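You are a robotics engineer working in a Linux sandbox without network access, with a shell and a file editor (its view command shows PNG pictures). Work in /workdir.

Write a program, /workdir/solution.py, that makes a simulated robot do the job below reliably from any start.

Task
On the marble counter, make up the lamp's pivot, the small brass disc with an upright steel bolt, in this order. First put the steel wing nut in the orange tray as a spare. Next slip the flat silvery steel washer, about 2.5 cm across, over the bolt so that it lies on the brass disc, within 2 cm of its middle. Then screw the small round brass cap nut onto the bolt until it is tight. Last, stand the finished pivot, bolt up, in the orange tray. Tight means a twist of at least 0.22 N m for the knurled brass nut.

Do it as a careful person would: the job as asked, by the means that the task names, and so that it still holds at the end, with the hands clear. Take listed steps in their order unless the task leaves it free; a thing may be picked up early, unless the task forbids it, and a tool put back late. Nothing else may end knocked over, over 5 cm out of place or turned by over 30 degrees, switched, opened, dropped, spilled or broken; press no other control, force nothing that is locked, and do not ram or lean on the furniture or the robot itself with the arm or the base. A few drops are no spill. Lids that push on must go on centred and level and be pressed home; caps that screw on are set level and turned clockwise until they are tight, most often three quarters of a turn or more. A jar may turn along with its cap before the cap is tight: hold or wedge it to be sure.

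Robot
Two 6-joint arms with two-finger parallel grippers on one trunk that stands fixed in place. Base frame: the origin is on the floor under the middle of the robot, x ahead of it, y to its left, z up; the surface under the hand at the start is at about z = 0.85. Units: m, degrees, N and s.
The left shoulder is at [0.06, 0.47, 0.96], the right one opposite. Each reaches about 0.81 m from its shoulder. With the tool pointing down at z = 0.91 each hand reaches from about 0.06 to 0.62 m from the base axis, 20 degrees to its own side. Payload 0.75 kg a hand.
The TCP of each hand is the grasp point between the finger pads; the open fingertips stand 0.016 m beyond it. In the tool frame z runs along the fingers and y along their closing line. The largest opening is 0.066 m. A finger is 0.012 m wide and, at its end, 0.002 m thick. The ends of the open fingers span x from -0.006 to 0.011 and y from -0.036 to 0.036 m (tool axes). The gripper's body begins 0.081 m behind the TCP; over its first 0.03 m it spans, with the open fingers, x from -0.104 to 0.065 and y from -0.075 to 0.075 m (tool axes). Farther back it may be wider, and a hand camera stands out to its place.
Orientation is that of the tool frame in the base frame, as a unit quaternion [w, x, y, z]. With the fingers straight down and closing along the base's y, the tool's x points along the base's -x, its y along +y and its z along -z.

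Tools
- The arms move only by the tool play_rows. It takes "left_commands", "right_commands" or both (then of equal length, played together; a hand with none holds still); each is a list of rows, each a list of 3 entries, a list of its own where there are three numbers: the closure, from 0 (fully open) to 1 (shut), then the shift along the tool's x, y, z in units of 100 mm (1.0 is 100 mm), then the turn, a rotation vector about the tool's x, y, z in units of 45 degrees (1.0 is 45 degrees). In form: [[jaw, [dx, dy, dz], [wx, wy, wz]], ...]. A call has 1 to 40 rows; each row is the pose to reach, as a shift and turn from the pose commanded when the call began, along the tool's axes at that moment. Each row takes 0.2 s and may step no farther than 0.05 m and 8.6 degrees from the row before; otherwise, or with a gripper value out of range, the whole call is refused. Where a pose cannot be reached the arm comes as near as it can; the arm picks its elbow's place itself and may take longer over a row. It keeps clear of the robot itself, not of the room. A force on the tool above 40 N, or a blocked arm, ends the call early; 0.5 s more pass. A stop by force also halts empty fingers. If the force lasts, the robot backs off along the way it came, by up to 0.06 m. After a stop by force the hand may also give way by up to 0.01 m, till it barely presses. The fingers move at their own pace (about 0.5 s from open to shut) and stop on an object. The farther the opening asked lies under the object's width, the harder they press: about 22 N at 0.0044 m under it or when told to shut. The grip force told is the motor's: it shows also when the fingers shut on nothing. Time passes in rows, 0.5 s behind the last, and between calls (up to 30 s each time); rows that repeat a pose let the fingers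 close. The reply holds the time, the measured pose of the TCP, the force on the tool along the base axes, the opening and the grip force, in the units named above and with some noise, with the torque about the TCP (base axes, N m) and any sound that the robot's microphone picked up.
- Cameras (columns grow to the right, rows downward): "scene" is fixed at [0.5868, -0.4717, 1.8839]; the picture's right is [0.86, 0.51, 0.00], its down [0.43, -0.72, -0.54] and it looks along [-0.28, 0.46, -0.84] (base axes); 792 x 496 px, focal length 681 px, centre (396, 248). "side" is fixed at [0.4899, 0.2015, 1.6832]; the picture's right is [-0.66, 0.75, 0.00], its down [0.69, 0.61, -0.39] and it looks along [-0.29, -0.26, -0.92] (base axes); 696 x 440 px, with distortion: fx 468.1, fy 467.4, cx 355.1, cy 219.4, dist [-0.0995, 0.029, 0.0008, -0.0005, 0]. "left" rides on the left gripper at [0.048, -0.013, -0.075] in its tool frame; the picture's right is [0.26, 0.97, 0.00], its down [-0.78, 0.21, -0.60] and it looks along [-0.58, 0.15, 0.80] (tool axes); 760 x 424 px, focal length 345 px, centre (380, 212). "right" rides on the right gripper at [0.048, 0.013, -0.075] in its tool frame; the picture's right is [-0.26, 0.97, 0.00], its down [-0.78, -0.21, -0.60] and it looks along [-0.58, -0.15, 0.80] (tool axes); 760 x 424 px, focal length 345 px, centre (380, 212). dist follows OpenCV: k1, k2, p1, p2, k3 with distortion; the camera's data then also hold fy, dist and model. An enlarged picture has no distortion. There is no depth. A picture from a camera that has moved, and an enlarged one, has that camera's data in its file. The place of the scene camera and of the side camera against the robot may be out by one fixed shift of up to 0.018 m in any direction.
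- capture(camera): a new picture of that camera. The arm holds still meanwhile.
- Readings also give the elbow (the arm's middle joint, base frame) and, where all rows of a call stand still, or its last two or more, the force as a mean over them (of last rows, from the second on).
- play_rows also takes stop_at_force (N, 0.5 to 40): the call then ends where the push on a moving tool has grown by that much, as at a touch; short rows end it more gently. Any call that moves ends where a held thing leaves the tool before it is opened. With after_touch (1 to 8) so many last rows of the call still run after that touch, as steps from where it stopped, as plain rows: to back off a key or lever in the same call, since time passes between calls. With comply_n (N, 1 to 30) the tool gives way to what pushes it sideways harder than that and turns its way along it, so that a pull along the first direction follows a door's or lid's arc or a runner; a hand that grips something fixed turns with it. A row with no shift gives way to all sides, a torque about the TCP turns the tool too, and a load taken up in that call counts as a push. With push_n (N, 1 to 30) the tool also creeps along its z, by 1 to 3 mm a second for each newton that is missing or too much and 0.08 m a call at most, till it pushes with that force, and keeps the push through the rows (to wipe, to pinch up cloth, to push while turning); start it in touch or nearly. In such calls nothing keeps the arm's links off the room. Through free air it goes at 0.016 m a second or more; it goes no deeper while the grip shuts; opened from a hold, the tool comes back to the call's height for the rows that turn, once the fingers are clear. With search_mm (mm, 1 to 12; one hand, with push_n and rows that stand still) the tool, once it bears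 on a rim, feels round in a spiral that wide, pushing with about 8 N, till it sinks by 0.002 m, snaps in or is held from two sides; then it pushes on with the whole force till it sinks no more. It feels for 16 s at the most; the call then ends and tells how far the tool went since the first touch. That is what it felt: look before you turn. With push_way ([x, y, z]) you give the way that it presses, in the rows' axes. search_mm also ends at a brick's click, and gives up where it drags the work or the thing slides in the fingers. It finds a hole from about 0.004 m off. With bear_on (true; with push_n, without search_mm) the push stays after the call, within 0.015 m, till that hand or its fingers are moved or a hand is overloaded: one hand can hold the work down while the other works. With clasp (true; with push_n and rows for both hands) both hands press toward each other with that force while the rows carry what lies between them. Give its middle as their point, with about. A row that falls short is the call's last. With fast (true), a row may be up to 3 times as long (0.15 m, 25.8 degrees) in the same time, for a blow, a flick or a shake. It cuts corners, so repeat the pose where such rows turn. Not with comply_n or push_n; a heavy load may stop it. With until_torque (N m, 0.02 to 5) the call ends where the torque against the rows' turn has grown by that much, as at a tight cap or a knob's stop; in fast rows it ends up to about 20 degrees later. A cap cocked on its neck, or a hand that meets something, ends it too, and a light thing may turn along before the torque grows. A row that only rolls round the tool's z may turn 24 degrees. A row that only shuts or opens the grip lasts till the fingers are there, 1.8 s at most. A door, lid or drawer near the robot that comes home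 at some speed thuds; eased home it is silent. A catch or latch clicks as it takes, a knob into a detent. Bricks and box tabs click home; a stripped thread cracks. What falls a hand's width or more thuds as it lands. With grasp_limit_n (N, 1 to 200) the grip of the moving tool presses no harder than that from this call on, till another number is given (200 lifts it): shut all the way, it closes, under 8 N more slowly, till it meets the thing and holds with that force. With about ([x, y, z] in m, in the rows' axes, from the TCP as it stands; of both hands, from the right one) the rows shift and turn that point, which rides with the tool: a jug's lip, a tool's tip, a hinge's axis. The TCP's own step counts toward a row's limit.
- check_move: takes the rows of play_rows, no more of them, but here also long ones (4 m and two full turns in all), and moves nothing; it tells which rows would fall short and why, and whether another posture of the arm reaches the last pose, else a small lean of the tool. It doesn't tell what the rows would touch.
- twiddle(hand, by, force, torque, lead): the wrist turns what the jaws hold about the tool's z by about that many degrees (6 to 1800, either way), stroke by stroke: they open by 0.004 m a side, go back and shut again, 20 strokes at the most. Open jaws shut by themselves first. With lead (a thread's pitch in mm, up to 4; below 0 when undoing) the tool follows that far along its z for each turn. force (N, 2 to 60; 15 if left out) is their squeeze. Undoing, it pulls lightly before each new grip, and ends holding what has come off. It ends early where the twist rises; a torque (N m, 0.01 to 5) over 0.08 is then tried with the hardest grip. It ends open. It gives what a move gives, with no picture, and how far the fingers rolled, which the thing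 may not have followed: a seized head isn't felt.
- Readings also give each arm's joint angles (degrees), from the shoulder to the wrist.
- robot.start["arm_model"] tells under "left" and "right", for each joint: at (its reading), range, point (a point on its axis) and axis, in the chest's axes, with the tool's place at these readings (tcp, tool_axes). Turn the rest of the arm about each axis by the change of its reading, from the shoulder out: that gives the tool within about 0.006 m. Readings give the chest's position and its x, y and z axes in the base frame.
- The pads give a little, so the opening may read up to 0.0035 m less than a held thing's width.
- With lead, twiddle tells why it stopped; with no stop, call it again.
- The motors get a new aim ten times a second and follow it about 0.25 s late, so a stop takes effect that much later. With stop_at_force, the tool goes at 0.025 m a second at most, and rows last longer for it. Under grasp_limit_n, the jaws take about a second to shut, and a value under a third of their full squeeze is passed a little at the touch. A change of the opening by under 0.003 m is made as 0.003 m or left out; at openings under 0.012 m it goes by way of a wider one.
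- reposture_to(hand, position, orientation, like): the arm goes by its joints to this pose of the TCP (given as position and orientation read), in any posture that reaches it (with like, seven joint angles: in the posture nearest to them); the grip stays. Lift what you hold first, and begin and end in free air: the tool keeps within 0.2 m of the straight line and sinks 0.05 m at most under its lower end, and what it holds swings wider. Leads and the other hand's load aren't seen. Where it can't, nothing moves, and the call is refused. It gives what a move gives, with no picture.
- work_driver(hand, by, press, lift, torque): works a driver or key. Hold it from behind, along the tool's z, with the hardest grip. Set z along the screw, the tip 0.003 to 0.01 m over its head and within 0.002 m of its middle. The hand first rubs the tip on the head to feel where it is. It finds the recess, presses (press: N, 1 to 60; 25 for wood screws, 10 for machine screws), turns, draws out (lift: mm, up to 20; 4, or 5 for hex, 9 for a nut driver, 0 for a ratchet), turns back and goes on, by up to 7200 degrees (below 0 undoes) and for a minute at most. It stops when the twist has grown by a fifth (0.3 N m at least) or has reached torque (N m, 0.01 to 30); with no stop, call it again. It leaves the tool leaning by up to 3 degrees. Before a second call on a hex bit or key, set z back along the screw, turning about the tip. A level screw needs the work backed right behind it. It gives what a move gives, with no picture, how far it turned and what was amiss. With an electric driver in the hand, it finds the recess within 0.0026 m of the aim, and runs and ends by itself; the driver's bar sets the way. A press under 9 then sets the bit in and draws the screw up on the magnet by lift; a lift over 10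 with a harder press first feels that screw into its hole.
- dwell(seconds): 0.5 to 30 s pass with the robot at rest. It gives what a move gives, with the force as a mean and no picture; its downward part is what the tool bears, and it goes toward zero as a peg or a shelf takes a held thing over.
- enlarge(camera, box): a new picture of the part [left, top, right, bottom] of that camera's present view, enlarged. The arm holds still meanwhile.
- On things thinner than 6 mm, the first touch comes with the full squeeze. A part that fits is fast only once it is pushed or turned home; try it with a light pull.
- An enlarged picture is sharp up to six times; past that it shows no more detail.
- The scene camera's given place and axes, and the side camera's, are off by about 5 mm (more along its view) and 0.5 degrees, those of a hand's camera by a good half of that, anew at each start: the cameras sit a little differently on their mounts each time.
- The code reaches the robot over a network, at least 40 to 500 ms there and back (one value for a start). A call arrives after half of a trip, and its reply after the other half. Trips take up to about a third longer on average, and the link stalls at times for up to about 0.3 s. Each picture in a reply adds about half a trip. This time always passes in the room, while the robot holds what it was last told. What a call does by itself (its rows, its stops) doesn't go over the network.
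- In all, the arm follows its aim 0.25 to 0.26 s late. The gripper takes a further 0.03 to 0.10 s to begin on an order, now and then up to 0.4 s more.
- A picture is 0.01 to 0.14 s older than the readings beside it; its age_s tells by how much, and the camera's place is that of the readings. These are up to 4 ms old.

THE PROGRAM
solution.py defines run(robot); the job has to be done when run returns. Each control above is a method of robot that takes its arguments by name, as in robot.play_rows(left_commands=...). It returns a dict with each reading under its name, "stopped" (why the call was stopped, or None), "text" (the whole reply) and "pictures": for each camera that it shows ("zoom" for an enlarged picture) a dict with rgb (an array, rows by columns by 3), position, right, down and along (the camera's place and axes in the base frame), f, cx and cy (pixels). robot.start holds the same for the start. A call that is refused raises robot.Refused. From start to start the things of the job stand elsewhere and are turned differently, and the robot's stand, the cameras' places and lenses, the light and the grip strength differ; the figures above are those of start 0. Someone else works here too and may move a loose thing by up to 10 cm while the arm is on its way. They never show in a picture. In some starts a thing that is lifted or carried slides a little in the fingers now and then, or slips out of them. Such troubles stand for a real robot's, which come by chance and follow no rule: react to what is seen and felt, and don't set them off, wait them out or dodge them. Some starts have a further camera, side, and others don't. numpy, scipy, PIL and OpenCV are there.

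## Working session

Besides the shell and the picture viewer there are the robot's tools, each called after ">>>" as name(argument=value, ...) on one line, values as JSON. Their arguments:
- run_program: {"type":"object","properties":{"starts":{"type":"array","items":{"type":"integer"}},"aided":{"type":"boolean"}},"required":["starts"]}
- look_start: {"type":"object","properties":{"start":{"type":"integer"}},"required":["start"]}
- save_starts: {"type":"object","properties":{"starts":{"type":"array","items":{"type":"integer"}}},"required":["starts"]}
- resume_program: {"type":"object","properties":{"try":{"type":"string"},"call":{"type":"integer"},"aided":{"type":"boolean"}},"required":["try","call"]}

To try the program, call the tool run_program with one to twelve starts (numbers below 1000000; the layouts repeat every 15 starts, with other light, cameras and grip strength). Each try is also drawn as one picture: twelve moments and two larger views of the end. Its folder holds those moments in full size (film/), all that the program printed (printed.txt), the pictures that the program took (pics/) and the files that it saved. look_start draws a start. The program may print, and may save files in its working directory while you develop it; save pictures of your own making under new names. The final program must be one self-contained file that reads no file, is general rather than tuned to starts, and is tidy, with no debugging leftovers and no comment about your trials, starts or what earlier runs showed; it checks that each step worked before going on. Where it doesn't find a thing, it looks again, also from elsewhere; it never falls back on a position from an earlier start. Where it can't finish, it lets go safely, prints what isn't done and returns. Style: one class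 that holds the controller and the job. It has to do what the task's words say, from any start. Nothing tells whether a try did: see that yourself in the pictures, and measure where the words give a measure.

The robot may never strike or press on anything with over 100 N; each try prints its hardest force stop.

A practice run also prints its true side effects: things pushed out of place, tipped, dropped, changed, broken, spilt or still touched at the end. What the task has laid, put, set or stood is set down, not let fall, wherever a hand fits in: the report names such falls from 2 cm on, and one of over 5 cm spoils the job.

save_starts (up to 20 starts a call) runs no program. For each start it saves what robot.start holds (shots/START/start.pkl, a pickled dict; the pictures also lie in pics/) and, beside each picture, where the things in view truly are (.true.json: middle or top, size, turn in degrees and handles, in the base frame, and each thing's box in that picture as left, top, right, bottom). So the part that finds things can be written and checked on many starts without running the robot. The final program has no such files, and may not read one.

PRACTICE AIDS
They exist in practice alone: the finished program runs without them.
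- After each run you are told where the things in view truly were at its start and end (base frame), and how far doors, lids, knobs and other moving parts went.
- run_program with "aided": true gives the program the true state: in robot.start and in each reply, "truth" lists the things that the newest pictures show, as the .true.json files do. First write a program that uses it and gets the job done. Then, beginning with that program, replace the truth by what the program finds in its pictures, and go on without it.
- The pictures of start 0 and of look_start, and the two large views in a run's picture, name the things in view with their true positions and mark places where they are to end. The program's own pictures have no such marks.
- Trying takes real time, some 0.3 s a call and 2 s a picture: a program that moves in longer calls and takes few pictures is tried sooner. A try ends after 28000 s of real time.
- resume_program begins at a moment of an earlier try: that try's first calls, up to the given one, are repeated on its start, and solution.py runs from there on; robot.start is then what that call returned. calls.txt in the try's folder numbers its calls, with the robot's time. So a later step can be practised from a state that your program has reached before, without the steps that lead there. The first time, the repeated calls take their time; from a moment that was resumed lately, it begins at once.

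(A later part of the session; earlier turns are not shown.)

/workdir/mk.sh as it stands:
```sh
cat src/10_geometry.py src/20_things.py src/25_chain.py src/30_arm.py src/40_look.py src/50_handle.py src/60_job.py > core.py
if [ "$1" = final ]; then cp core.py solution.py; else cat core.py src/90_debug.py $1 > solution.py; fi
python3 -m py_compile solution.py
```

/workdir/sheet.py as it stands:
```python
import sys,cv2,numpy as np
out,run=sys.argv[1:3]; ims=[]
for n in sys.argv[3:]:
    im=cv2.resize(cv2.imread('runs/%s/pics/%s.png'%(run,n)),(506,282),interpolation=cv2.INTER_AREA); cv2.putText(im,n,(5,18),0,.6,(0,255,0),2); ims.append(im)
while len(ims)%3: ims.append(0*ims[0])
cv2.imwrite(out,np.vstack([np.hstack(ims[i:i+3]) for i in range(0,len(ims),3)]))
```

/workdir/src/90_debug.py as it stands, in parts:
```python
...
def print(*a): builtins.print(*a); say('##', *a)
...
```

>>> resume_program(try="033_start2024", call=143, aided=true)

```text
start 2024: the program ran to its end; ended at 403 s after 115 calls; force stops 0; side effects: none; picture: runs/034_start2024/film.png
truly, at the start (base frame, m): wing nut middle [0.279, 0.029, 0.86], turned 155.0 degrees; orange sponge dish middle [0.378, -0.043, 0.861], turned 96.0 degrees; washer middle [0.384, 0.055, 0.851], turned -172.0 degrees; brass pivot disc middle [0.435, 0.116, 0.88], turned 62.0 degrees; orange sponge dish top [0.378, -0.043, 0.853], turned 96.0 degrees; knurled brass nut middle [0.33, 0.2, 0.859], turned -90.0 degrees; lamp arm middle [0.483, 0.338, 0.882], turned -172.0 degrees; lamp arm middle [0.473, 0.418, 0.882], turned -166.0 degrees; two-pin lamp plug middle [0.599, 0.256, 0.857], turned -90.0 degrees; plywood offcut middle [0.303, -0.302, 0.856], turned -90.0 degrees; crumpled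 clear wrapper middle [0.6, 0.083, 0.854]; brass hub cover middle [0.652, 0.362, 0.913], turned -172.0 degrees; long brown board middle [0.681, 0.25, 0.877], turned -75.0 degrees; wood block middle [0.666, 0.013, 0.861], turned -90.0 degrees; pale wood strip middle [0.74, 0.185, 0.884], turned -77.0 degrees; white carrier bag middle [0.435, 0.599, 0.877]
truly, at the end (base frame, m): wing nut middle [0.372, -0.01, 0.864], turned 142.0 degrees; orange sponge dish middle [0.378, -0.043, 0.861], turned 96.0 degrees; washer middle [0.435, 0.115, 0.856], turned -143.0 degrees; brass pivot disc middle [0.435, 0.116, 0.88], turned 63.0 degrees; orange sponge dish top [0.378, -0.043, 0.853], turned 96.0 degrees; knurled brass nut middle [0.33, 0.2, 0.859], turned -90.0 degrees; plywood offcut middle [0.303, -0.302, 0.856], turned -90.0 degrees; crumpled clear wrapper middle [0.6, 0.083, 0.854]; two-pin lamp plug middle [0.599, 0.256, 0.857], turned -90.0 degrees; lamp arm middle [0.483, 0.338, 0.882], turned -172.0 degrees; wood block middle [0.666, 0.013, 0.861], turned -90.0 degrees; long brown board middle [0.681, 0.25, 0.877], turned -75.0 degrees; pale wood strip middle [0.74, 0.185, 0.884], turned -77.0 degrees; lamp arm middle [0.473, 0.418, 0.882], turned -166.0 degrees; brass hub cover middle [0.652, 0.362, 0.913], turned -172.0 degrees; black lamp lead middle [0.749, 0.295, 0.888]
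True
```

```bash
cd /workdir && cp final_v2.py solution.py; grep -v "lower\|press" runs/034_start2024/out.txt | cut -c1-120 | head -40
```

```text
3 > survey  t329
33 survey x30 tray(374.8 -43.8) pivot(430.7 116.1) cap nut(325.2 198.7) washer(452.0 105.5) wing nut(370.9 -10.3)
33 > clear_hands  t410
33 > lay_washer  t410
33  > search washer t410
37   travel x4 R tips(249.6 -377.2 156.8) z(-1.1 -0.4) r-28 lag(0 -3 3) F(9 7 5) w66.0 
38   travel x1 L tips(285.3 122.8 159.8) z(-8.6 1.1) r-48 lag(-0 -2 5) F(-10 15 -6) w66.0 
43   seek x1 washer q0.76/1.00 (448.3 103.8 5.0) was@(453 104 6) t180 y-143
43  > pick washer left t460
47   travel x4 L tips(446.1 103.9 110.0) z(-1.1 1.0) r2 lag(2 -0 8) F(-22 20 -8) w38.1 
50   sight x1 washer q0.76/1.00 at(448.2 103.9) moved(0.0 0.0) was@(453 104 6) t180 y-143
52   settle x2 miss(-1.6 -0.6 -0.1) L tips(449.8 104.5 40.1) z(-0.2 0.3) r2 lag(0 -1 15) F(12 -12 5) w38.1
58   settle x4 miss(0.8 -0.9 3.4) L tips(447.5 104.8 13.6) z(-0.5 0.7) r2 lag(2 -5 28) F(-4 6 -8) w38.1
64   settle x4 miss(0.5 -0.5 -1.3) L tips(449.0 103.2 12.2) z(0.9 -0.5) r2 lag(4 -4 25) F(11 -10 -1) w38.1
71   set_opening x1 L tips(449.3 103.8 5.0) z(0.4 -0.1) r2 lag(1 -2 1) F(-0 1 10) w22.8 grip29
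71  > put left pivot t542
75   travel x4 L tips(430.0 118.8 77.6) z(-0.7 1.0) r1 lag(1 -3 25) F(-3 4 -8) w22.8 was@(434 120 79) t179 y-143
78   sight_hold x1 q0.75/0.88 hold(2.2 0.2 16.0) up(1.6 0.0) was@(434 119 80) t179 y-143
79   sight x1 pivot q0.82/0.79 at(430.6 115.9) moved(0.0 0.0) piv@(435 116 30) t0 y63
80   settle x1 miss(0.6 -0.9 -1.4) L tips(429.5 117.0 69.4) z(-1.3 1.2) r1 lag(1 -3 4) F(-3 4 2) w22.8
83   sight_hold x1 q0.78/0.87 hold(2.5 -0.2 16.0) up(0.2 0.0) was@(433 117 70) t178 y-143
84   sight x1 pivot q0.83/0.77 at(430.8 115.6) moved(0.0 0.0) piv@(435 116 30) t0 y63
89   settle x5 miss(-0.1 0.1 0.1) L tips(431.5 115.2 65.9) z(0.6 -0.6) r2 lag(2 -1 24) F(18 -18 2) w22.8
107   set_opening x1 L tips(430.8 115.3 8.0) z(-0.1 0.2) r2 lag(2 -0 3) F(-2 2 -1) w37.7 grip0
111   travel x4 L tips(429.1 116.5 95.5) z(-0.8 0.9) r2 lag(1 -1 26) F(-3 4 -8) w37.7 
114   sight x1 pivot q0.86/0.92 at(430.9 115.9) moved(0.0 0.0) piv@(435 116 30) t0 y63
115   sight x1 washer q0.50/1.00 at(431.6 115.1) moved(0.0 0.0) was@(435 115 6) t180 y-143
115 ## True
115 real time 668 clock 400.8
```

```bash
cd /workdir && sh mk.sh final && cp solution.py final_v3.py && awk 'length>120' solution.py | wc -l; grep -c "pickle\|truth" solution.py; diff final_v2.py solution.py | grep -c '^>'
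```

```text
0
0
11
```

>>> run_program(starts=[3000,3002,3003,3005,3006,3007,3008,3009,3010,3012,3013,3014], aided=false)

```text
start 3000: the program ran to its end; ended at 1057 s after 650 calls; force stops 0; side effects: none; picture: runs/035_start3000/film.png
truly, at the start (base frame, m): wing nut middle [0.332, 0.106, 0.86], turned 119.0 degrees; orange sponge dish middle [0.351, -0.04, 0.861], turned 51.0 degrees; washer middle [0.429, 0.06, 0.851], turned 166.0 degrees; brass pivot disc middle [0.451, 0.174, 0.88], turned 18.0 degrees; orange sponge dish top [0.351, -0.04, 0.853], turned 51.0 degrees; knurled brass nut middle [0.38, 0.2, 0.859], turned -90.0 degrees; plywood offcut middle [0.353, -0.302, 0.856], turned -90.0 degrees; lamp arm middle [0.533, 0.338, 0.882], turned -172.0 degrees; lamp arm middle [0.523, 0.418, 0.882], turned -166.0 degrees; crumpled clear wrapper middle [0.65, 0.083, 0.854]; two-pin lamp plug middle [0.649, 0.256, 0.857], turned -90.0 degrees
truly, at the end (base frame, m): wing nut middle [0.375, -0.017, 0.863], turned 142.0 degrees; orange sponge dish middle [0.352, -0.041, 0.861], turned 51.0 degrees; washer middle [0.342, -0.053, 0.86], turned 135.0 degrees; brass pivot disc middle [0.342, -0.053, 0.884], turned -12.0 degrees; orange sponge dish top [0.352, -0.041, 0.853], turned 51.0 degrees; plywood offcut middle [0.353, -0.302, 0.856], turned -90.0 degrees; lamp arm middle [0.523, 0.418, 0.882], turned -166.0 degrees; lamp arm middle [0.533, 0.338, 0.882], turned -172.0 degrees; knurled brass nut middle [0.342, -0.053, 0.912], turned 53.0 degrees; white carrier bag middle [0.485, 0.599, 0.877]
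Done: find the things.
Done: put the wing nut in the tray.
Done: slip the washer over the bolt.
Twist on the cap nut: 0.38 N m.
Done: screw the cap nut tight.
Done: stand the pivot in the tray.
Done: see that both stand in the tray.

start 3002: the program ran to its end; ended at 958 s after 671 calls; force stops 0; side effects: none; picture: runs/035_start3002/film.png
truly, at the start (base frame, m): wing nut middle [0.328, -0.04, 0.86], turned -89.0 degrees; orange sponge dish middle [0.464, -0.086, 0.861], turned -105.0 degrees; washer middle [0.432, 0.075, 0.851], turned -77.0 degrees; brass pivot disc middle [0.478, 0.142, 0.88], turned -9.0 degrees; orange sponge dish top [0.464, -0.086, 0.853], turned -105.0 degrees; knurled brass nut middle [0.38, 0.15, 0.859], turned -90.0 degrees; lamp arm middle [0.533, 0.288, 0.882], turned -172.0 degrees; plywood offcut middle [0.353, -0.352, 0.856], turned -90.0 degrees; lamp arm middle [0.523, 0.368, 0.882], turned -166.0 degrees; crumpled clear wrapper middle [0.65, 0.033, 0.854]; two-pin lamp plug middle [0.649, 0.207, 0.857], turned -90.0 degrees
truly, at the end (base frame, m): wing nut middle [0.454, -0.119, 0.863], turned 164.0 degrees; orange sponge dish middle [0.465, -0.084, 0.861], turned -105.0 degrees; washer middle [0.469, -0.068, 0.86], turned -64.0 degrees; brass pivot disc middle [0.467, -0.067, 0.884], turned -1.0 degrees; orange sponge dish top [0.465, -0.084, 0.853], turned -105.0 degrees; plywood offcut middle [0.353, -0.352, 0.856], turned -90.0 degrees; lamp arm middle [0.523, 0.368, 0.882], turned -166.0 degrees; white carrier bag middle [0.485, 0.549, 0.877]; lamp arm middle [0.533, 0.288, 0.882], turned -172.0 degrees; knurled brass nut middle [0.467, -0.067, 0.912], turned 92.0 degrees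; heat gun cord middle [0.329, 0.383, 0.585]
Done: find the things.
Done: put the wing nut in the tray.
Done: slip the washer over the bolt.
Twist on the cap nut: 0.40 N m.
Done: screw the cap nut tight.
Done: stand the pivot in the tray.
Done: see that both stand in the tray.

start 3003: the program ran to its end; ended at 781 s after 624 calls; force stops 0; side effects: none; picture: runs/035_start3003/film.png
truly, at the start (base frame, m): wing nut middle [0.447, 0.071, 0.86], turned -148.0 degrees; orange sponge dish middle [0.332, -0.063, 0.861], turned 88.0 degrees; washer middle [0.367, 0.043, 0.851], turned -88.0 degrees; brass pivot disc middle [0.408, 0.17, 0.88], turned -119.0 degrees; orange sponge dish top [0.332, -0.063, 0.853], turned 88.0 degrees; knurled brass nut middle [0.33, 0.2, 0.859], turned -90.0 degrees; lamp arm middle [0.483, 0.338, 0.882], turned -172.0 degrees; lamp arm middle [0.473, 0.418, 0.882], turned -166.0 degrees; two-pin lamp plug middle [0.599, 0.257, 0.857], turned -90.0 degrees; plywood offcut middle [0.303, -0.302, 0.856], turned -90.0 degrees; crumpled clear wrapper middle [0.6, 0.083, 0.854]; brass hub cover middle [0.652, 0.362, 0.913], turned -172.0 degrees; long brown board middle [0.681, 0.25, 0.877], turned -75.0 degrees; wood block middle [0.666, 0.013, 0.861], turned -90.0 degrees; pale wood strip middle [0.74, 0.185, 0.884], turned -77.0 degrees; white carrier bag middle [0.435, 0.599, 0.877]
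truly, at the end (base frame, m): wing nut middle [0.332, -0.03, 0.863], turned 133.0 degrees; orange sponge dish middle [0.332, -0.063, 0.861], turned 88.0 degrees; washer middle [0.332, -0.077, 0.86], turned -124.0 degrees; brass pivot disc middle [0.332, -0.078, 0.884], turned -170.0 degrees; orange sponge dish top [0.332, -0.063, 0.853], turned 88.0 degrees; plywood offcut middle [0.303, -0.302, 0.856], turned -90.0 degrees; lamp arm middle [0.473, 0.418, 0.882], turned -166.0 degrees; lamp arm middle [0.483, 0.338, 0.882], turned -172.0 degrees; white carrier bag middle [0.435, 0.599, 0.877]; knurled brass nut middle [0.332, -0.078, 0.912], turned 30.0 degrees; two-pin lamp plug middle [0.599, 0.257, 0.857], turned -90.0 degrees; brass hub cover middle [0.652, 0.362, 0.913], turned -172.0 degrees; heat gun middle [0.422, 0.7, 0.881], turned -98.0 degrees; heat gun cord middle [0.279, 0.433, 0.585]
truly, parts that move: left cupboard door turns from 0 (shut) to 100 (open) degrees: 2.2 at the start, 2.2 to 2.2 on the way, 2.2 at the end
Done: find the things.
Done: put the wing nut in the tray.
Done: slip the washer over the bolt.
Twist on the cap nut: 0.35 N m.
Done: screw the cap nut tight.
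Done: stand the pivot in the tray.
Done: see that both stand in the tray.

start 3005: the program ran to its end; ended at 768 s after 619 calls; force stops 0; side effects: none; picture: runs/035_start3005/film.png
truly, at the start (base frame, m): wing nut middle [0.287, 0.005, 0.86], turned -102.0 degrees; orange sponge dish middle [0.417, -0.096, 0.861], turned -82.0 degrees; washer middle [0.444, 0.1, 0.851], turned 129.0 degrees; brass pivot disc middle [0.416, 0.187, 0.88], turned -178.0 degrees; orange sponge dish top [0.417, -0.096, 0.853], turned -82.0 degrees; knurled brass nut middle [0.33, 0.2, 0.859], turned -90.0 degrees; lamp arm middle [0.483, 0.338, 0.882], turned -172.0 degrees; plywood offcut middle [0.303, -0.302, 0.856], turned -90.0 degrees; lamp arm middle [0.473, 0.418, 0.882], turned -166.0 degrees; two-pin lamp plug middle [0.599, 0.257, 0.857], turned -90.0 degrees; crumpled clear wrapper middle [0.6, 0.083, 0.854]; wood block middle [0.666, 0.013, 0.861], turned -90.0 degrees; brass hub cover middle [0.652, 0.362, 0.913], turned -172.0 degrees; long brown board middle [0.681, 0.25, 0.877], turned -75.0 degrees
truly, at the end (base frame, m): wing nut middle [0.423, -0.129, 0.863], turned -171.0 degrees; orange sponge dish middle [0.417, -0.096, 0.861], turned -82.0 degrees; washer middle [0.415, -0.079, 0.86], turned 91.0 degrees; brass pivot disc middle [0.415, -0.079, 0.884], turned 160.0 degrees; orange sponge dish top [0.417, -0.096, 0.853], turned -82.0 degrees; plywood offcut middle [0.303, -0.302, 0.856], turned -90.0 degrees; lamp arm middle [0.473, 0.418, 0.882], turned -166.0 degrees; lamp arm middle [0.483, 0.338, 0.882], turned -172.0 degrees; white carrier bag middle [0.435, 0.599, 0.877]; knurled brass nut middle [0.415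, -0.079, 0.912], turned 57.0 degrees; two-pin lamp plug middle [0.599, 0.257, 0.857], turned -90.0 degrees; brass hub cover middle [0.652, 0.362, 0.913], turned -172.0 degrees; heat gun middle [0.422, 0.7, 0.881], turned -98.0 degrees; heat gun cord middle [0.279, 0.433, 0.585]
truly, parts that move: mixer tap spout turns from 0 (shut) to 60 (open) degrees: 0 at the start, 0 to 0 on the way, 0 at the end
Done: find the things.
Done: put the wing nut in the tray.
Done: slip the washer over the bolt.
Twist on the cap nut: 0.41 N m.
Done: screw the cap nut tight.
Done: stand the pivot in the tray.
Done: see that both stand in the tray.

start 3006: the program ran to its end; ended at 1201 s after 971 calls; force stops 0; side effects: none; picture: runs/035_start3006/film.png
truly, at the start (base frame, m): wing nut middle [0.3, 0.063, 0.86], turned -13.0 degrees; orange sponge dish middle [0.413, -0.071, 0.861], turned 72.0 degrees; washer middle [0.284, 0.168, 0.851], turned 144.0 degrees; brass pivot disc middle [0.369, 0.126, 0.88], turned -94.0 degrees; orange sponge dish top [0.413, -0.071, 0.853], turned 72.0 degrees; knurled brass nut middle [0.33, 0.2, 0.859], turned -90.0 degrees; lamp arm middle [0.483, 0.338, 0.882], turned -172.0 degrees; lamp arm middle [0.473, 0.418, 0.882], turned -166.0 degrees; two-pin lamp plug middle [0.599, 0.256, 0.857], turned -90.0 degrees; plywood offcut middle [0.303, -0.302, 0.856], turned -90.0 degrees; brass hub cover middle [0.652, 0.362, 0.913], turned -172.0 degrees; crumpled clear wrapper middle [0.6, 0.083, 0.854]; long brown board middle [0.681, 0.25, 0.877], turned -75.0 degrees; white carrier bag middle [0.435, 0.599, 0.877]; pale wood strip middle [0.74, 0.185, 0.884], turned -77.0 degrees; black lamp lead middle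 [0.749, 0.295, 0.888]
truly, at the end (base frame, m): wing nut middle [0.422, -0.037, 0.863], turned -62.0 degrees; orange sponge dish middle [0.413, -0.07, 0.861], turned 73.0 degrees; washer middle [0.41, -0.084, 0.86], turned -129.0 degrees; brass pivot disc middle [0.409, -0.084, 0.884], turned -17.0 degrees; orange sponge dish top [0.413, -0.07, 0.853], turned 73.0 degrees; plywood offcut middle [0.303, -0.302, 0.856], turned -90.0 degrees; lamp arm middle [0.473, 0.418, 0.882], turned -166.0 degrees; lamp arm middle [0.483, 0.338, 0.882], turned -172.0 degrees; white carrier bag middle [0.435, 0.599, 0.877]; knurled brass nut middle [0.409, -0.084, 0.913], turned -171.0 degrees; two-pin lamp plug middle [0.599, 0.256, 0.857], turned -90.0 degrees; brass hub cover middle [0.652, 0.362, 0.913], turned -172.0 degrees; heat gun middle [0.422, 0.7, 0.881], turned -98.0 degrees; heat gun cord middle [0.279, 0.433, 0.585]
Done: find the things.
Done: put the wing nut in the tray.
Done: slip the washer over the bolt.
Twist on the cap nut: 0.29 N m.
Trouble: the cap nut is not surely tight yet.
Twist on the cap nut: 0.30 N m.
Done: screw the cap nut tight.
Done: stand the pivot in the tray.
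Done: see that both stand in the tray.

start 3007: the program ran to its end; ended at 739 s after 606 calls; force stops 0; side effects: none; picture: runs/035_start3007/film.png
truly, at the start (base frame, m): wing nut middle [0.286, -0.004, 0.86], turned -164.0 degrees; orange sponge dish middle [0.394, 0.049, 0.861], turned -168.0 degrees; washer middle [0.287, 0.198, 0.851], turned 174.0 degrees; brass pivot disc middle [0.357, 0.166, 0.88], turned -177.0 degrees; orange sponge dish top [0.394, 0.049, 0.853], turned -168.0 degrees; lamp arm middle [0.483, 0.388, 0.882], turned -172.0 degrees; lamp arm middle [0.473, 0.468, 0.882], turned -166.0 degrees; plywood offcut middle [0.303, -0.252, 0.856], turned -90.0 degrees; knurled brass nut middle [0.33, 0.25, 0.859], turned -90.0 degrees; white carrier bag middle [0.435, 0.649, 0.877]; brass hub cover middle [0.652, 0.412, 0.913], turned -172.0 degrees; two-pin lamp plug middle [0.599, 0.306, 0.857], turned -90.0 degrees; short batten middle [0.595, 0.585, 0.861], turned -75.0 degrees; crumpled clear wrapper middle [0.6, 0.133, 0.854]; long brown board middle [0.681, 0.3, 0.877], turned -75.0 degrees; wood block middle [0.666, 0.063, 0.861], turned -90.0 degrees
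truly, at the end (base frame, m): wing nut middle [0.362, 0.042, 0.863], turned 102.0 degrees; orange sponge dish middle [0.394, 0.049, 0.861], turned -168.0 degrees; washer middle [0.412, 0.053, 0.86], turned 163.0 degrees; brass pivot disc middle [0.411, 0.052, 0.884], turned 168.0 degrees; orange sponge dish top [0.394, 0.049, 0.853], turned -168.0 degrees; plywood offcut middle [0.303, -0.252, 0.856], turned -90.0 degrees; lamp arm middle [0.483, 0.388, 0.882], turned -172.0 degrees; knurled brass nut middle [0.411, 0.052, 0.912], turned 60.0 degrees; two-pin lamp plug middle [0.599, 0.306, 0.857], turned -90.0 degrees
truly, parts that move: left cupboard door turns from 0 (shut) to 100 (open) degrees: 2.2 at the start, 2.2 to 2.2 on the way, 2.2 at the end
Done: find the things.
Done: put the wing nut in the tray.
Done: slip the washer over the bolt.
Twist on the cap nut: 0.38 N m.
Done: screw the cap nut tight.
Done: stand the pivot in the tray.
Done: see that both stand in the tray.

start 3008: the program ran to its end; ended at 947 s after 772 calls; force stops 0; side effects: none; picture: runs/035_start3008/film.png
truly, at the start (base frame, m): wing nut middle [0.28, -0.047, 0.86], turned -72.0 degrees; orange sponge dish middle [0.38, -0.07, 0.861], turned 0.0 degrees; washer middle [0.345, 0.008, 0.851], turned -21.0 degrees; brass pivot disc middle [0.372, 0.136, 0.88], turned 90.0 degrees; orange sponge dish top [0.38, -0.07, 0.853], turned 0.0 degrees; knurled brass nut middle [0.33, 0.2, 0.859], turned -90.0 degrees; plywood offcut middle [0.303, -0.302, 0.856], turned -90.0 degrees; lamp arm middle [0.483, 0.338, 0.882], turned -172.0 degrees; lamp arm middle [0.473, 0.418, 0.882], turned -166.0 degrees; two-pin lamp plug middle [0.599, 0.256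, 0.857], turned -90.0 degrees; crumpled clear wrapper middle [0.6, 0.083, 0.854]; long brown board middle [0.681, 0.25, 0.877], turned -75.0 degrees; brass hub cover middle [0.652, 0.362, 0.913], turned -172.0 degrees; wood block middle [0.666, 0.013, 0.861], turned -90.0 degrees
truly, at the end (base frame, m): wing nut middle [0.346, -0.069, 0.863], turned -89.0 degrees; orange sponge dish middle [0.377, -0.071, 0.861], turned 0.0 degrees; washer middle [0.393, -0.07, 0.86], turned -33.0 degrees; brass pivot disc middle [0.392, -0.071, 0.884], turned 47.0 degrees; orange sponge dish top [0.377, -0.071, 0.853], turned 0.0 degrees; plywood offcut middle [0.303, -0.302, 0.856], turned -90.0 degrees; lamp arm middle [0.473, 0.418, 0.882], turned -166.0 degrees; lamp arm middle [0.483, 0.338, 0.882], turned -172.0 degrees; white carrier bag middle [0.435, 0.599, 0.877]; knurled brass nut middle [0.392, -0.071, 0.912], turned 30.0 degrees; two-pin lamp plug middle [0.599, 0.256, 0.857], turned -90.0 degrees; brass hub cover middle [0.652, 0.362, 0.913], turned -172.0 degrees; heat gun cord middle [0.279, 0.433, 0.585]
truly, parts that move: left cupboard door turns from 0 (shut) to 100 (open) degrees: 2.2 at the start, 2.2 to 2.2 on the way, 2.2 at the end
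Done: find the things.
Done: put the wing nut in the tray.
Done: slip the washer over the bolt.
Twist on the cap nut: 0.43 N m.
Done: screw the cap nut tight.
Done: stand the pivot in the tray.
Done: see that both stand in the tray.

start 3009: the program ran to its end; ended at 891 s after 748 calls; force stops 0; side effects: none; picture: runs/035_start3009/film.png
truly, at the start (base frame, m): wing nut middle [0.275, -0.109, 0.86], turned 11.0 degrees; orange sponge dish middle [0.418, -0.081, 0.861], turned 96.0 degrees; washer middle [0.387, 0.215, 0.851], turned -64.0 degrees; brass pivot disc middle [0.355, 0.101, 0.88], turned -11.0 degrees; orange sponge dish top [0.418, -0.081, 0.853], turned 96.0 degrees; knurled brass nut middle [0.33, 0.2, 0.859], turned -90.0 degrees; plywood offcut middle [0.303, -0.302, 0.856], turned -90.0 degrees; lamp arm middle [0.483, 0.338, 0.882], turned -172.0 degrees; lamp arm middle [0.473, 0.418, 0.882], turned -166.0 degrees; two-pin lamp plug middle [0.599, 0.256, 0.857], turned -90.0 degrees; crumpled clear wrapper middle [0.6, 0.083, 0.854]; brass hub cover middle [0.652, 0.362, 0.913], turned -172.0 degrees
truly, at the end (base frame, m): wing nut middle [0.424, -0.113, 0.863], turned 6.0 degrees; orange sponge dish middle [0.419, -0.08, 0.861], turned 96.0 degrees; washer middle [0.417, -0.063, 0.86], turned -128.0 degrees; brass pivot disc middle [0.416, -0.063, 0.884], turned -57.0 degrees; orange sponge dish top [0.419, -0.08, 0.853], turned 96.0 degrees; plywood offcut middle [0.303, -0.302, 0.856], turned -90.0 degrees; lamp arm middle [0.473, 0.418, 0.882], turned -166.0 degrees; lamp arm middle [0.483, 0.338, 0.882], turned -172.0 degrees; white carrier bag middle [0.435, 0.599, 0.877]; knurled brass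 nut middle [0.416, -0.063, 0.912], turned 20.0 degrees; two-pin lamp plug middle [0.599, 0.256, 0.857], turned -90.0 degrees; brass hub cover middle [0.652, 0.362, 0.913], turned -172.0 degrees; heat gun middle [0.422, 0.7, 0.881], turned -98.0 degrees; heat gun cord middle [0.279, 0.433, 0.585]
Done: find the things.
Done: put the wing nut in the tray.
Trouble: the washer is not where it was expected.
Done: slip the washer over the bolt.
Twist on the cap nut: 0.42 N m.
Done: screw the cap nut tight.
Done: stand the pivot in the tray.
Done: see that both stand in the tray.

start 3010: the program ran to its end; ended at 2692 s after 1329 calls; force stops 0; side effects: none; picture: runs/035_start3010/film.png
truly, at the start (base frame, m): wing nut middle [0.469, 0.02, 0.86], turned -163.0 degrees; orange sponge dish middle [0.362, -0.136, 0.861], turned 95.0 degrees; washer middle [0.327, 0.099, 0.851], turned -135.0 degrees; brass pivot disc middle [0.454, 0.099, 0.88], turned -40.0 degrees; orange sponge dish top [0.362, -0.136, 0.853], turned 95.0 degrees; knurled brass nut middle [0.38, 0.15, 0.859], turned -90.0 degrees; lamp arm middle [0.533, 0.288, 0.882], turned -172.0 degrees; plywood offcut middle [0.353, -0.352, 0.856], turned -90.0 degrees; lamp arm middle [0.523, 0.368, 0.882], turned -166.0 degrees; two-pin lamp plug middle [0.649, 0.206, 0.857], turned -90.0 degrees; crumpled clear wrapper middle [0.65, 0.033, 0.854]; brass hub cover middle [0.702, 0.312, 0.913], turned -172.0 degrees
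truly, at the end (base frame, m): wing nut middle [0.364, -0.164, 0.864], turned 12.0 degrees; orange sponge dish middle [0.359, -0.136, 0.861], turned 95.0 degrees; washer middle [0.364, -0.132, 0.864], turned 162.0 degrees; brass pivot disc middle [0.362, -0.129, 0.888], turned -119.0 degrees; orange sponge dish top [0.359, -0.136, 0.853], turned 95.0 degrees; plywood offcut middle [0.353, -0.352, 0.856], turned -90.0 degrees; knurled brass nut middle [0.361, -0.125, 0.916], turned 3.0 degrees; lamp arm middle [0.523, 0.368, 0.882], turned -166.0 degrees; white carrier bag middle [0.485, 0.549, 0.877]; lamp arm middle [0.533, 0.288, 0.882], turned -172.0 degrees; heat gun middle [0.472, 0.65, 0.881], turned -98.0 degrees; short batten middle [0.645, 0.485, 0.861], turned -75.0 degrees; heat gun cord middle [0.329, 0.383, 0.585]
truly, parts that move: left cupboard door turns from 0 (shut) to 100 (open) degrees: 2.2 at the start, 2.2 to 2.2 on the way, 2.2 at the end
Done: find the things.
Done: put the wing nut in the tray.
Done: slip the washer over the bolt.
Twist on the cap nut: 0.41 N m.
Done: screw the cap nut tight.
Trouble: the pivot is not where it was expected.
Trouble: the wing nut is not where it was expected.
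Trouble: the wing nut is not where it was expected.
Trouble: the wing nut is not where it was expected.
Trouble: the wing nut is not where it was expected.
Trouble: the wing nut is not where it was expected.
Trouble: the wing nut is not where it was expected.
Trouble: the wing nut is nowhere to be seen.
Trouble: the wing nut is not where it was expected.
Trouble: the wing nut is not where it was expected.
Trouble: the wing nut is not where it was expected.
Trouble: the wing nut is not where it was expected.
Not done: stand the pivot in the tray.
Not done: see that both stand in the tray.

start 3012: the program ran to its end; ended at 794 s after 606 calls; force stops 0; side effects: none; picture: runs/035_start3012/film.png
truly, at the start (base frame, m): wing nut middle [0.335, 0.047, 0.86], turned 123.0 degrees; orange sponge dish middle [0.412, -0.104, 0.861], turned -177.0 degrees; washer middle [0.284, 0.095, 0.851], turned 66.0 degrees; brass pivot disc middle [0.36, 0.127, 0.88], turned 122.0 degrees; orange sponge dish top [0.412, -0.104, 0.853], turned -177.0 degrees; knurled brass nut middle [0.33, 0.2, 0.859], turned -90.0 degrees; plywood offcut middle [0.303, -0.302, 0.856], turned -90.0 degrees; lamp arm middle [0.483, 0.338, 0.882], turned -172.0 degrees; lamp arm middle [0.473, 0.418, 0.882], turned -166.0 degrees; two-pin lamp plug middle [0.599, 0.256, 0.857], turned -90.0 degrees; crumpled clear wrapper middle [0.6, 0.083, 0.854]; brass hub cover middle [0.652, 0.362, 0.913], turned -172.0 degrees; wood block middle [0.666, 0.013, 0.861], turned -90.0 degrees; long brown board middle [0.681, 0.25, 0.877], turned -75.0 degrees
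truly, at the end (base frame, m): wing nut middle [0.379, -0.105, 0.863], turned 137.0 degrees; orange sponge dish middle [0.412, -0.104, 0.861], turned -177.0 degrees; washer middle [0.426, -0.103, 0.86], turned 31.0 degrees; brass pivot disc middle [0.425, -0.103, 0.884], turned 71.0 degrees; orange sponge dish top [0.412, -0.104, 0.853], turned -177.0 degrees; plywood offcut middle [0.303, -0.302, 0.856], turned -90.0 degrees; lamp arm middle [0.473, 0.418, 0.882], turned -166.0 degrees; lamp arm middle [0.483, 0.338, 0.882], turned -172.0 degrees; white carrier bag middle [0.435, 0.599, 0.877]; knurled brass nut middle [0.425, -0.103, 0.912], turned 21.0 degrees; two-pin lamp plug middle [0.599, 0.256, 0.857], turned -90.0 degrees; brass hub cover middle [0.652, 0.362, 0.913], turned -172.0 degrees; heat gun middle [0.422, 0.7, 0.881], turned -98.0 degrees; heat gun cord middle [0.279, 0.433, 0.585]
truly, parts that move: mixer tap spout turns from 0 (shut) to 60 (open) degrees: 0 at the start, 0 to 0 on the way, 0 at the end
Done: find the things.
Done: put the wing nut in the tray.
Done: slip the washer over the bolt.
Twist on the cap nut: 0.40 N m.
Done: screw the cap nut tight.
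Done: stand the pivot in the tray.
Done: see that both stand in the tray.

start 3013: the program ran to its end; ended at 914 s after 740 calls; force stops 0; side effects: none; picture: runs/035_start3013/film.png
truly, at the start (base frame, m): wing nut middle [0.27, 0.162, 0.86], turned 109.0 degrees; orange sponge dish middle [0.38, -0.039, 0.861], turned -94.0 degrees; washer middle [0.265, 0.094, 0.851], turned 12.0 degrees; brass pivot disc middle [0.344, 0.123, 0.88], turned -33.0 degrees; orange sponge dish top [0.38, -0.039, 0.853], turned -94.0 degrees; knurled brass nut middle [0.33, 0.25, 0.859], turned -90.0 degrees; plywood offcut middle [0.303, -0.252, 0.856], turned -90.0 degrees; lamp arm middle [0.483, 0.388, 0.882], turned -172.0 degrees; crumpled clear wrapper middle [0.6, 0.133, 0.854]; lamp arm middle [0.473, 0.468, 0.882], turned -166.0 degrees; wood block middle [0.666, 0.063, 0.861], turned -90.0 degrees; two-pin lamp plug middle [0.599, 0.306, 0.857], turned -90.0 degrees
truly, at the end (base frame, m): wing nut middle [0.38, -0.005, 0.863], turned 132.0 degrees; orange sponge dish middle [0.377, -0.04, 0.861], turned -94.0 degrees; washer middle [0.376, -0.054, 0.86], turned -55.0 degrees; brass pivot disc middle [0.376, -0.055, 0.884], turned -129.0 degrees; orange sponge dish top [0.377, -0.04, 0.853], turned -94.0 degrees; plywood offcut middle [0.303, -0.252, 0.856], turned -90.0 degrees; lamp arm middle [0.483, 0.388, 0.882], turned -172.0 degrees; lamp arm middle [0.473, 0.468, 0.882], turned -166.0 degrees; knurled brass nut middle [0.376, -0.055, 0.912], turned 135.0 degrees; white carrier bag middle [0.435, 0.649, 0.877]; two-pin lamp plug middle [0.599, 0.306, 0.857], turned -90.0 degrees; brass hub cover middle [0.652, 0.412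, 0.913], turned -172.0 degrees
Done: find the things.
Done: put the wing nut in the tray.
Trouble: the pivot is not where it was expected.
Done: slip the washer over the bolt.
Twist on the cap nut: 0.39 N m.
Done: screw the cap nut tight.
Done: stand the pivot in the tray.
Done: see that both stand in the tray.

start 3014: the program ran to its end; ended at 973 s after 654 calls; force stops 0; side effects: none; picture: runs/035_start3014/film.png
truly, at the start (base frame, m): wing nut middle [0.279, 0.029, 0.86], turned 155.0 degrees; orange sponge dish middle [0.378, -0.043, 0.861], turned 96.0 degrees; washer middle [0.384, 0.055, 0.851], turned -172.0 degrees; brass pivot disc middle [0.435, 0.116, 0.88], turned 62.0 degrees; orange sponge dish top [0.378, -0.043, 0.853], turned 96.0 degrees; knurled brass nut middle [0.33, 0.2, 0.859], turned -90.0 degrees; lamp arm middle [0.483, 0.338, 0.882], turned -172.0 degrees; lamp arm middle [0.473, 0.418, 0.882], turned -166.0 degrees; plywood offcut middle [0.303, -0.302, 0.856], turned -90.0 degrees; two-pin lamp plug middle [0.599, 0.256, 0.857], turned -90.0 degrees; brass hub cover middle [0.652, 0.362, 0.913], turned -172.0 degrees; crumpled clear wrapper middle [0.6, 0.083, 0.854]; long brown board middle [0.681, 0.25, 0.877], turned -75.0 degrees; white carrier bag middle [0.435, 0.599, 0.877]; wood block middle [0.666, 0.013, 0.861], turned -90.0 degrees; short batten middle [0.595, 0.535, 0.861], turned -75.0 degrees
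truly, at the end (base frame, m): wing nut middle [0.372, -0.008, 0.863], turned 142.0 degrees; orange sponge dish middle [0.377, -0.043, 0.861], turned 96.0 degrees; washer middle [0.38, -0.06, 0.86], turned -94.0 degrees; brass pivot disc middle [0.379, -0.061, 0.884], turned 111.0 degrees; orange sponge dish top [0.377, -0.043, 0.853], turned 96.0 degrees; plywood offcut middle [0.303, -0.302, 0.856], turned -90.0 degrees; lamp arm middle [0.473, 0.418, 0.882], turned -166.0 degrees; lamp arm middle [0.483, 0.338, 0.882], turned -172.0 degrees; white carrier bag middle [0.435, 0.599, 0.877]; knurled brass nut middle [0.379, -0.061, 0.912], turned 127.0 degrees; two-pin lamp plug middle [0.599, 0.256, 0.857], turned -90.0 degrees; brass hub cover middle [0.652, 0.362, 0.913], turned -172.0 degrees; heat gun middle [0.422, 0.7, 0.881], turned -98.0 degrees; heat gun cord middle [0.279, 0.433, 0.585]
Done: find the things.
Done: put the wing nut in the tray.
Done: slip the washer over the bolt.
Twist on the cap nut: 0.39 N m.
Done: screw the cap nut tight.
Done: stand the pivot in the tray.
Done: see that both stand in the tray.
```

```bash
cd /workdir; python3 - <<'E'
import os
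d='runs/035_start3010/'
pics=sorted((f for f in os.listdir(d+'pics') if f.endswith('png') and not f.startswith('000')),key=lambda f:int(f.split('_')[0]))
pc=[l.split() for l in open(d+'calls.txt') if l.split()[-1] in('capture','enlarge')]
print(len(pics),len(pc))
print(' '.join('%s%s@%s'%(p.split('_')[0],p.split('_')[1][0],c[0]) for p,c in zip(pics,pc) if 'zoom' not in p and 480<int(c[0])<830))
E
```

```text
373 373
537l@486 541l@490 546l@495 560l@509 567r@515 571r@519 574r@522 579l@527 581r@529 586l@534 588r@536 625l@571 629l@575 640l@586 649r@595 660l@605 665l@610 670l@615 721l@665 725l@669 755l@698 767r@709 773r@715 780r@722 786r@728 793r@735 799r@741 805r@746 815l@756 820l@761 825l@766 834r@774 839r@779 849l@789 854l@794 859l@799 869r@808 874r@813 884l@823
```

```bash
cd /workdir && python3 sheet.py /tmp/a.png 035_start3010 649_right 651_zoom 721_left 725_left 755_left 757_zoom
```

```text
(no output)
```

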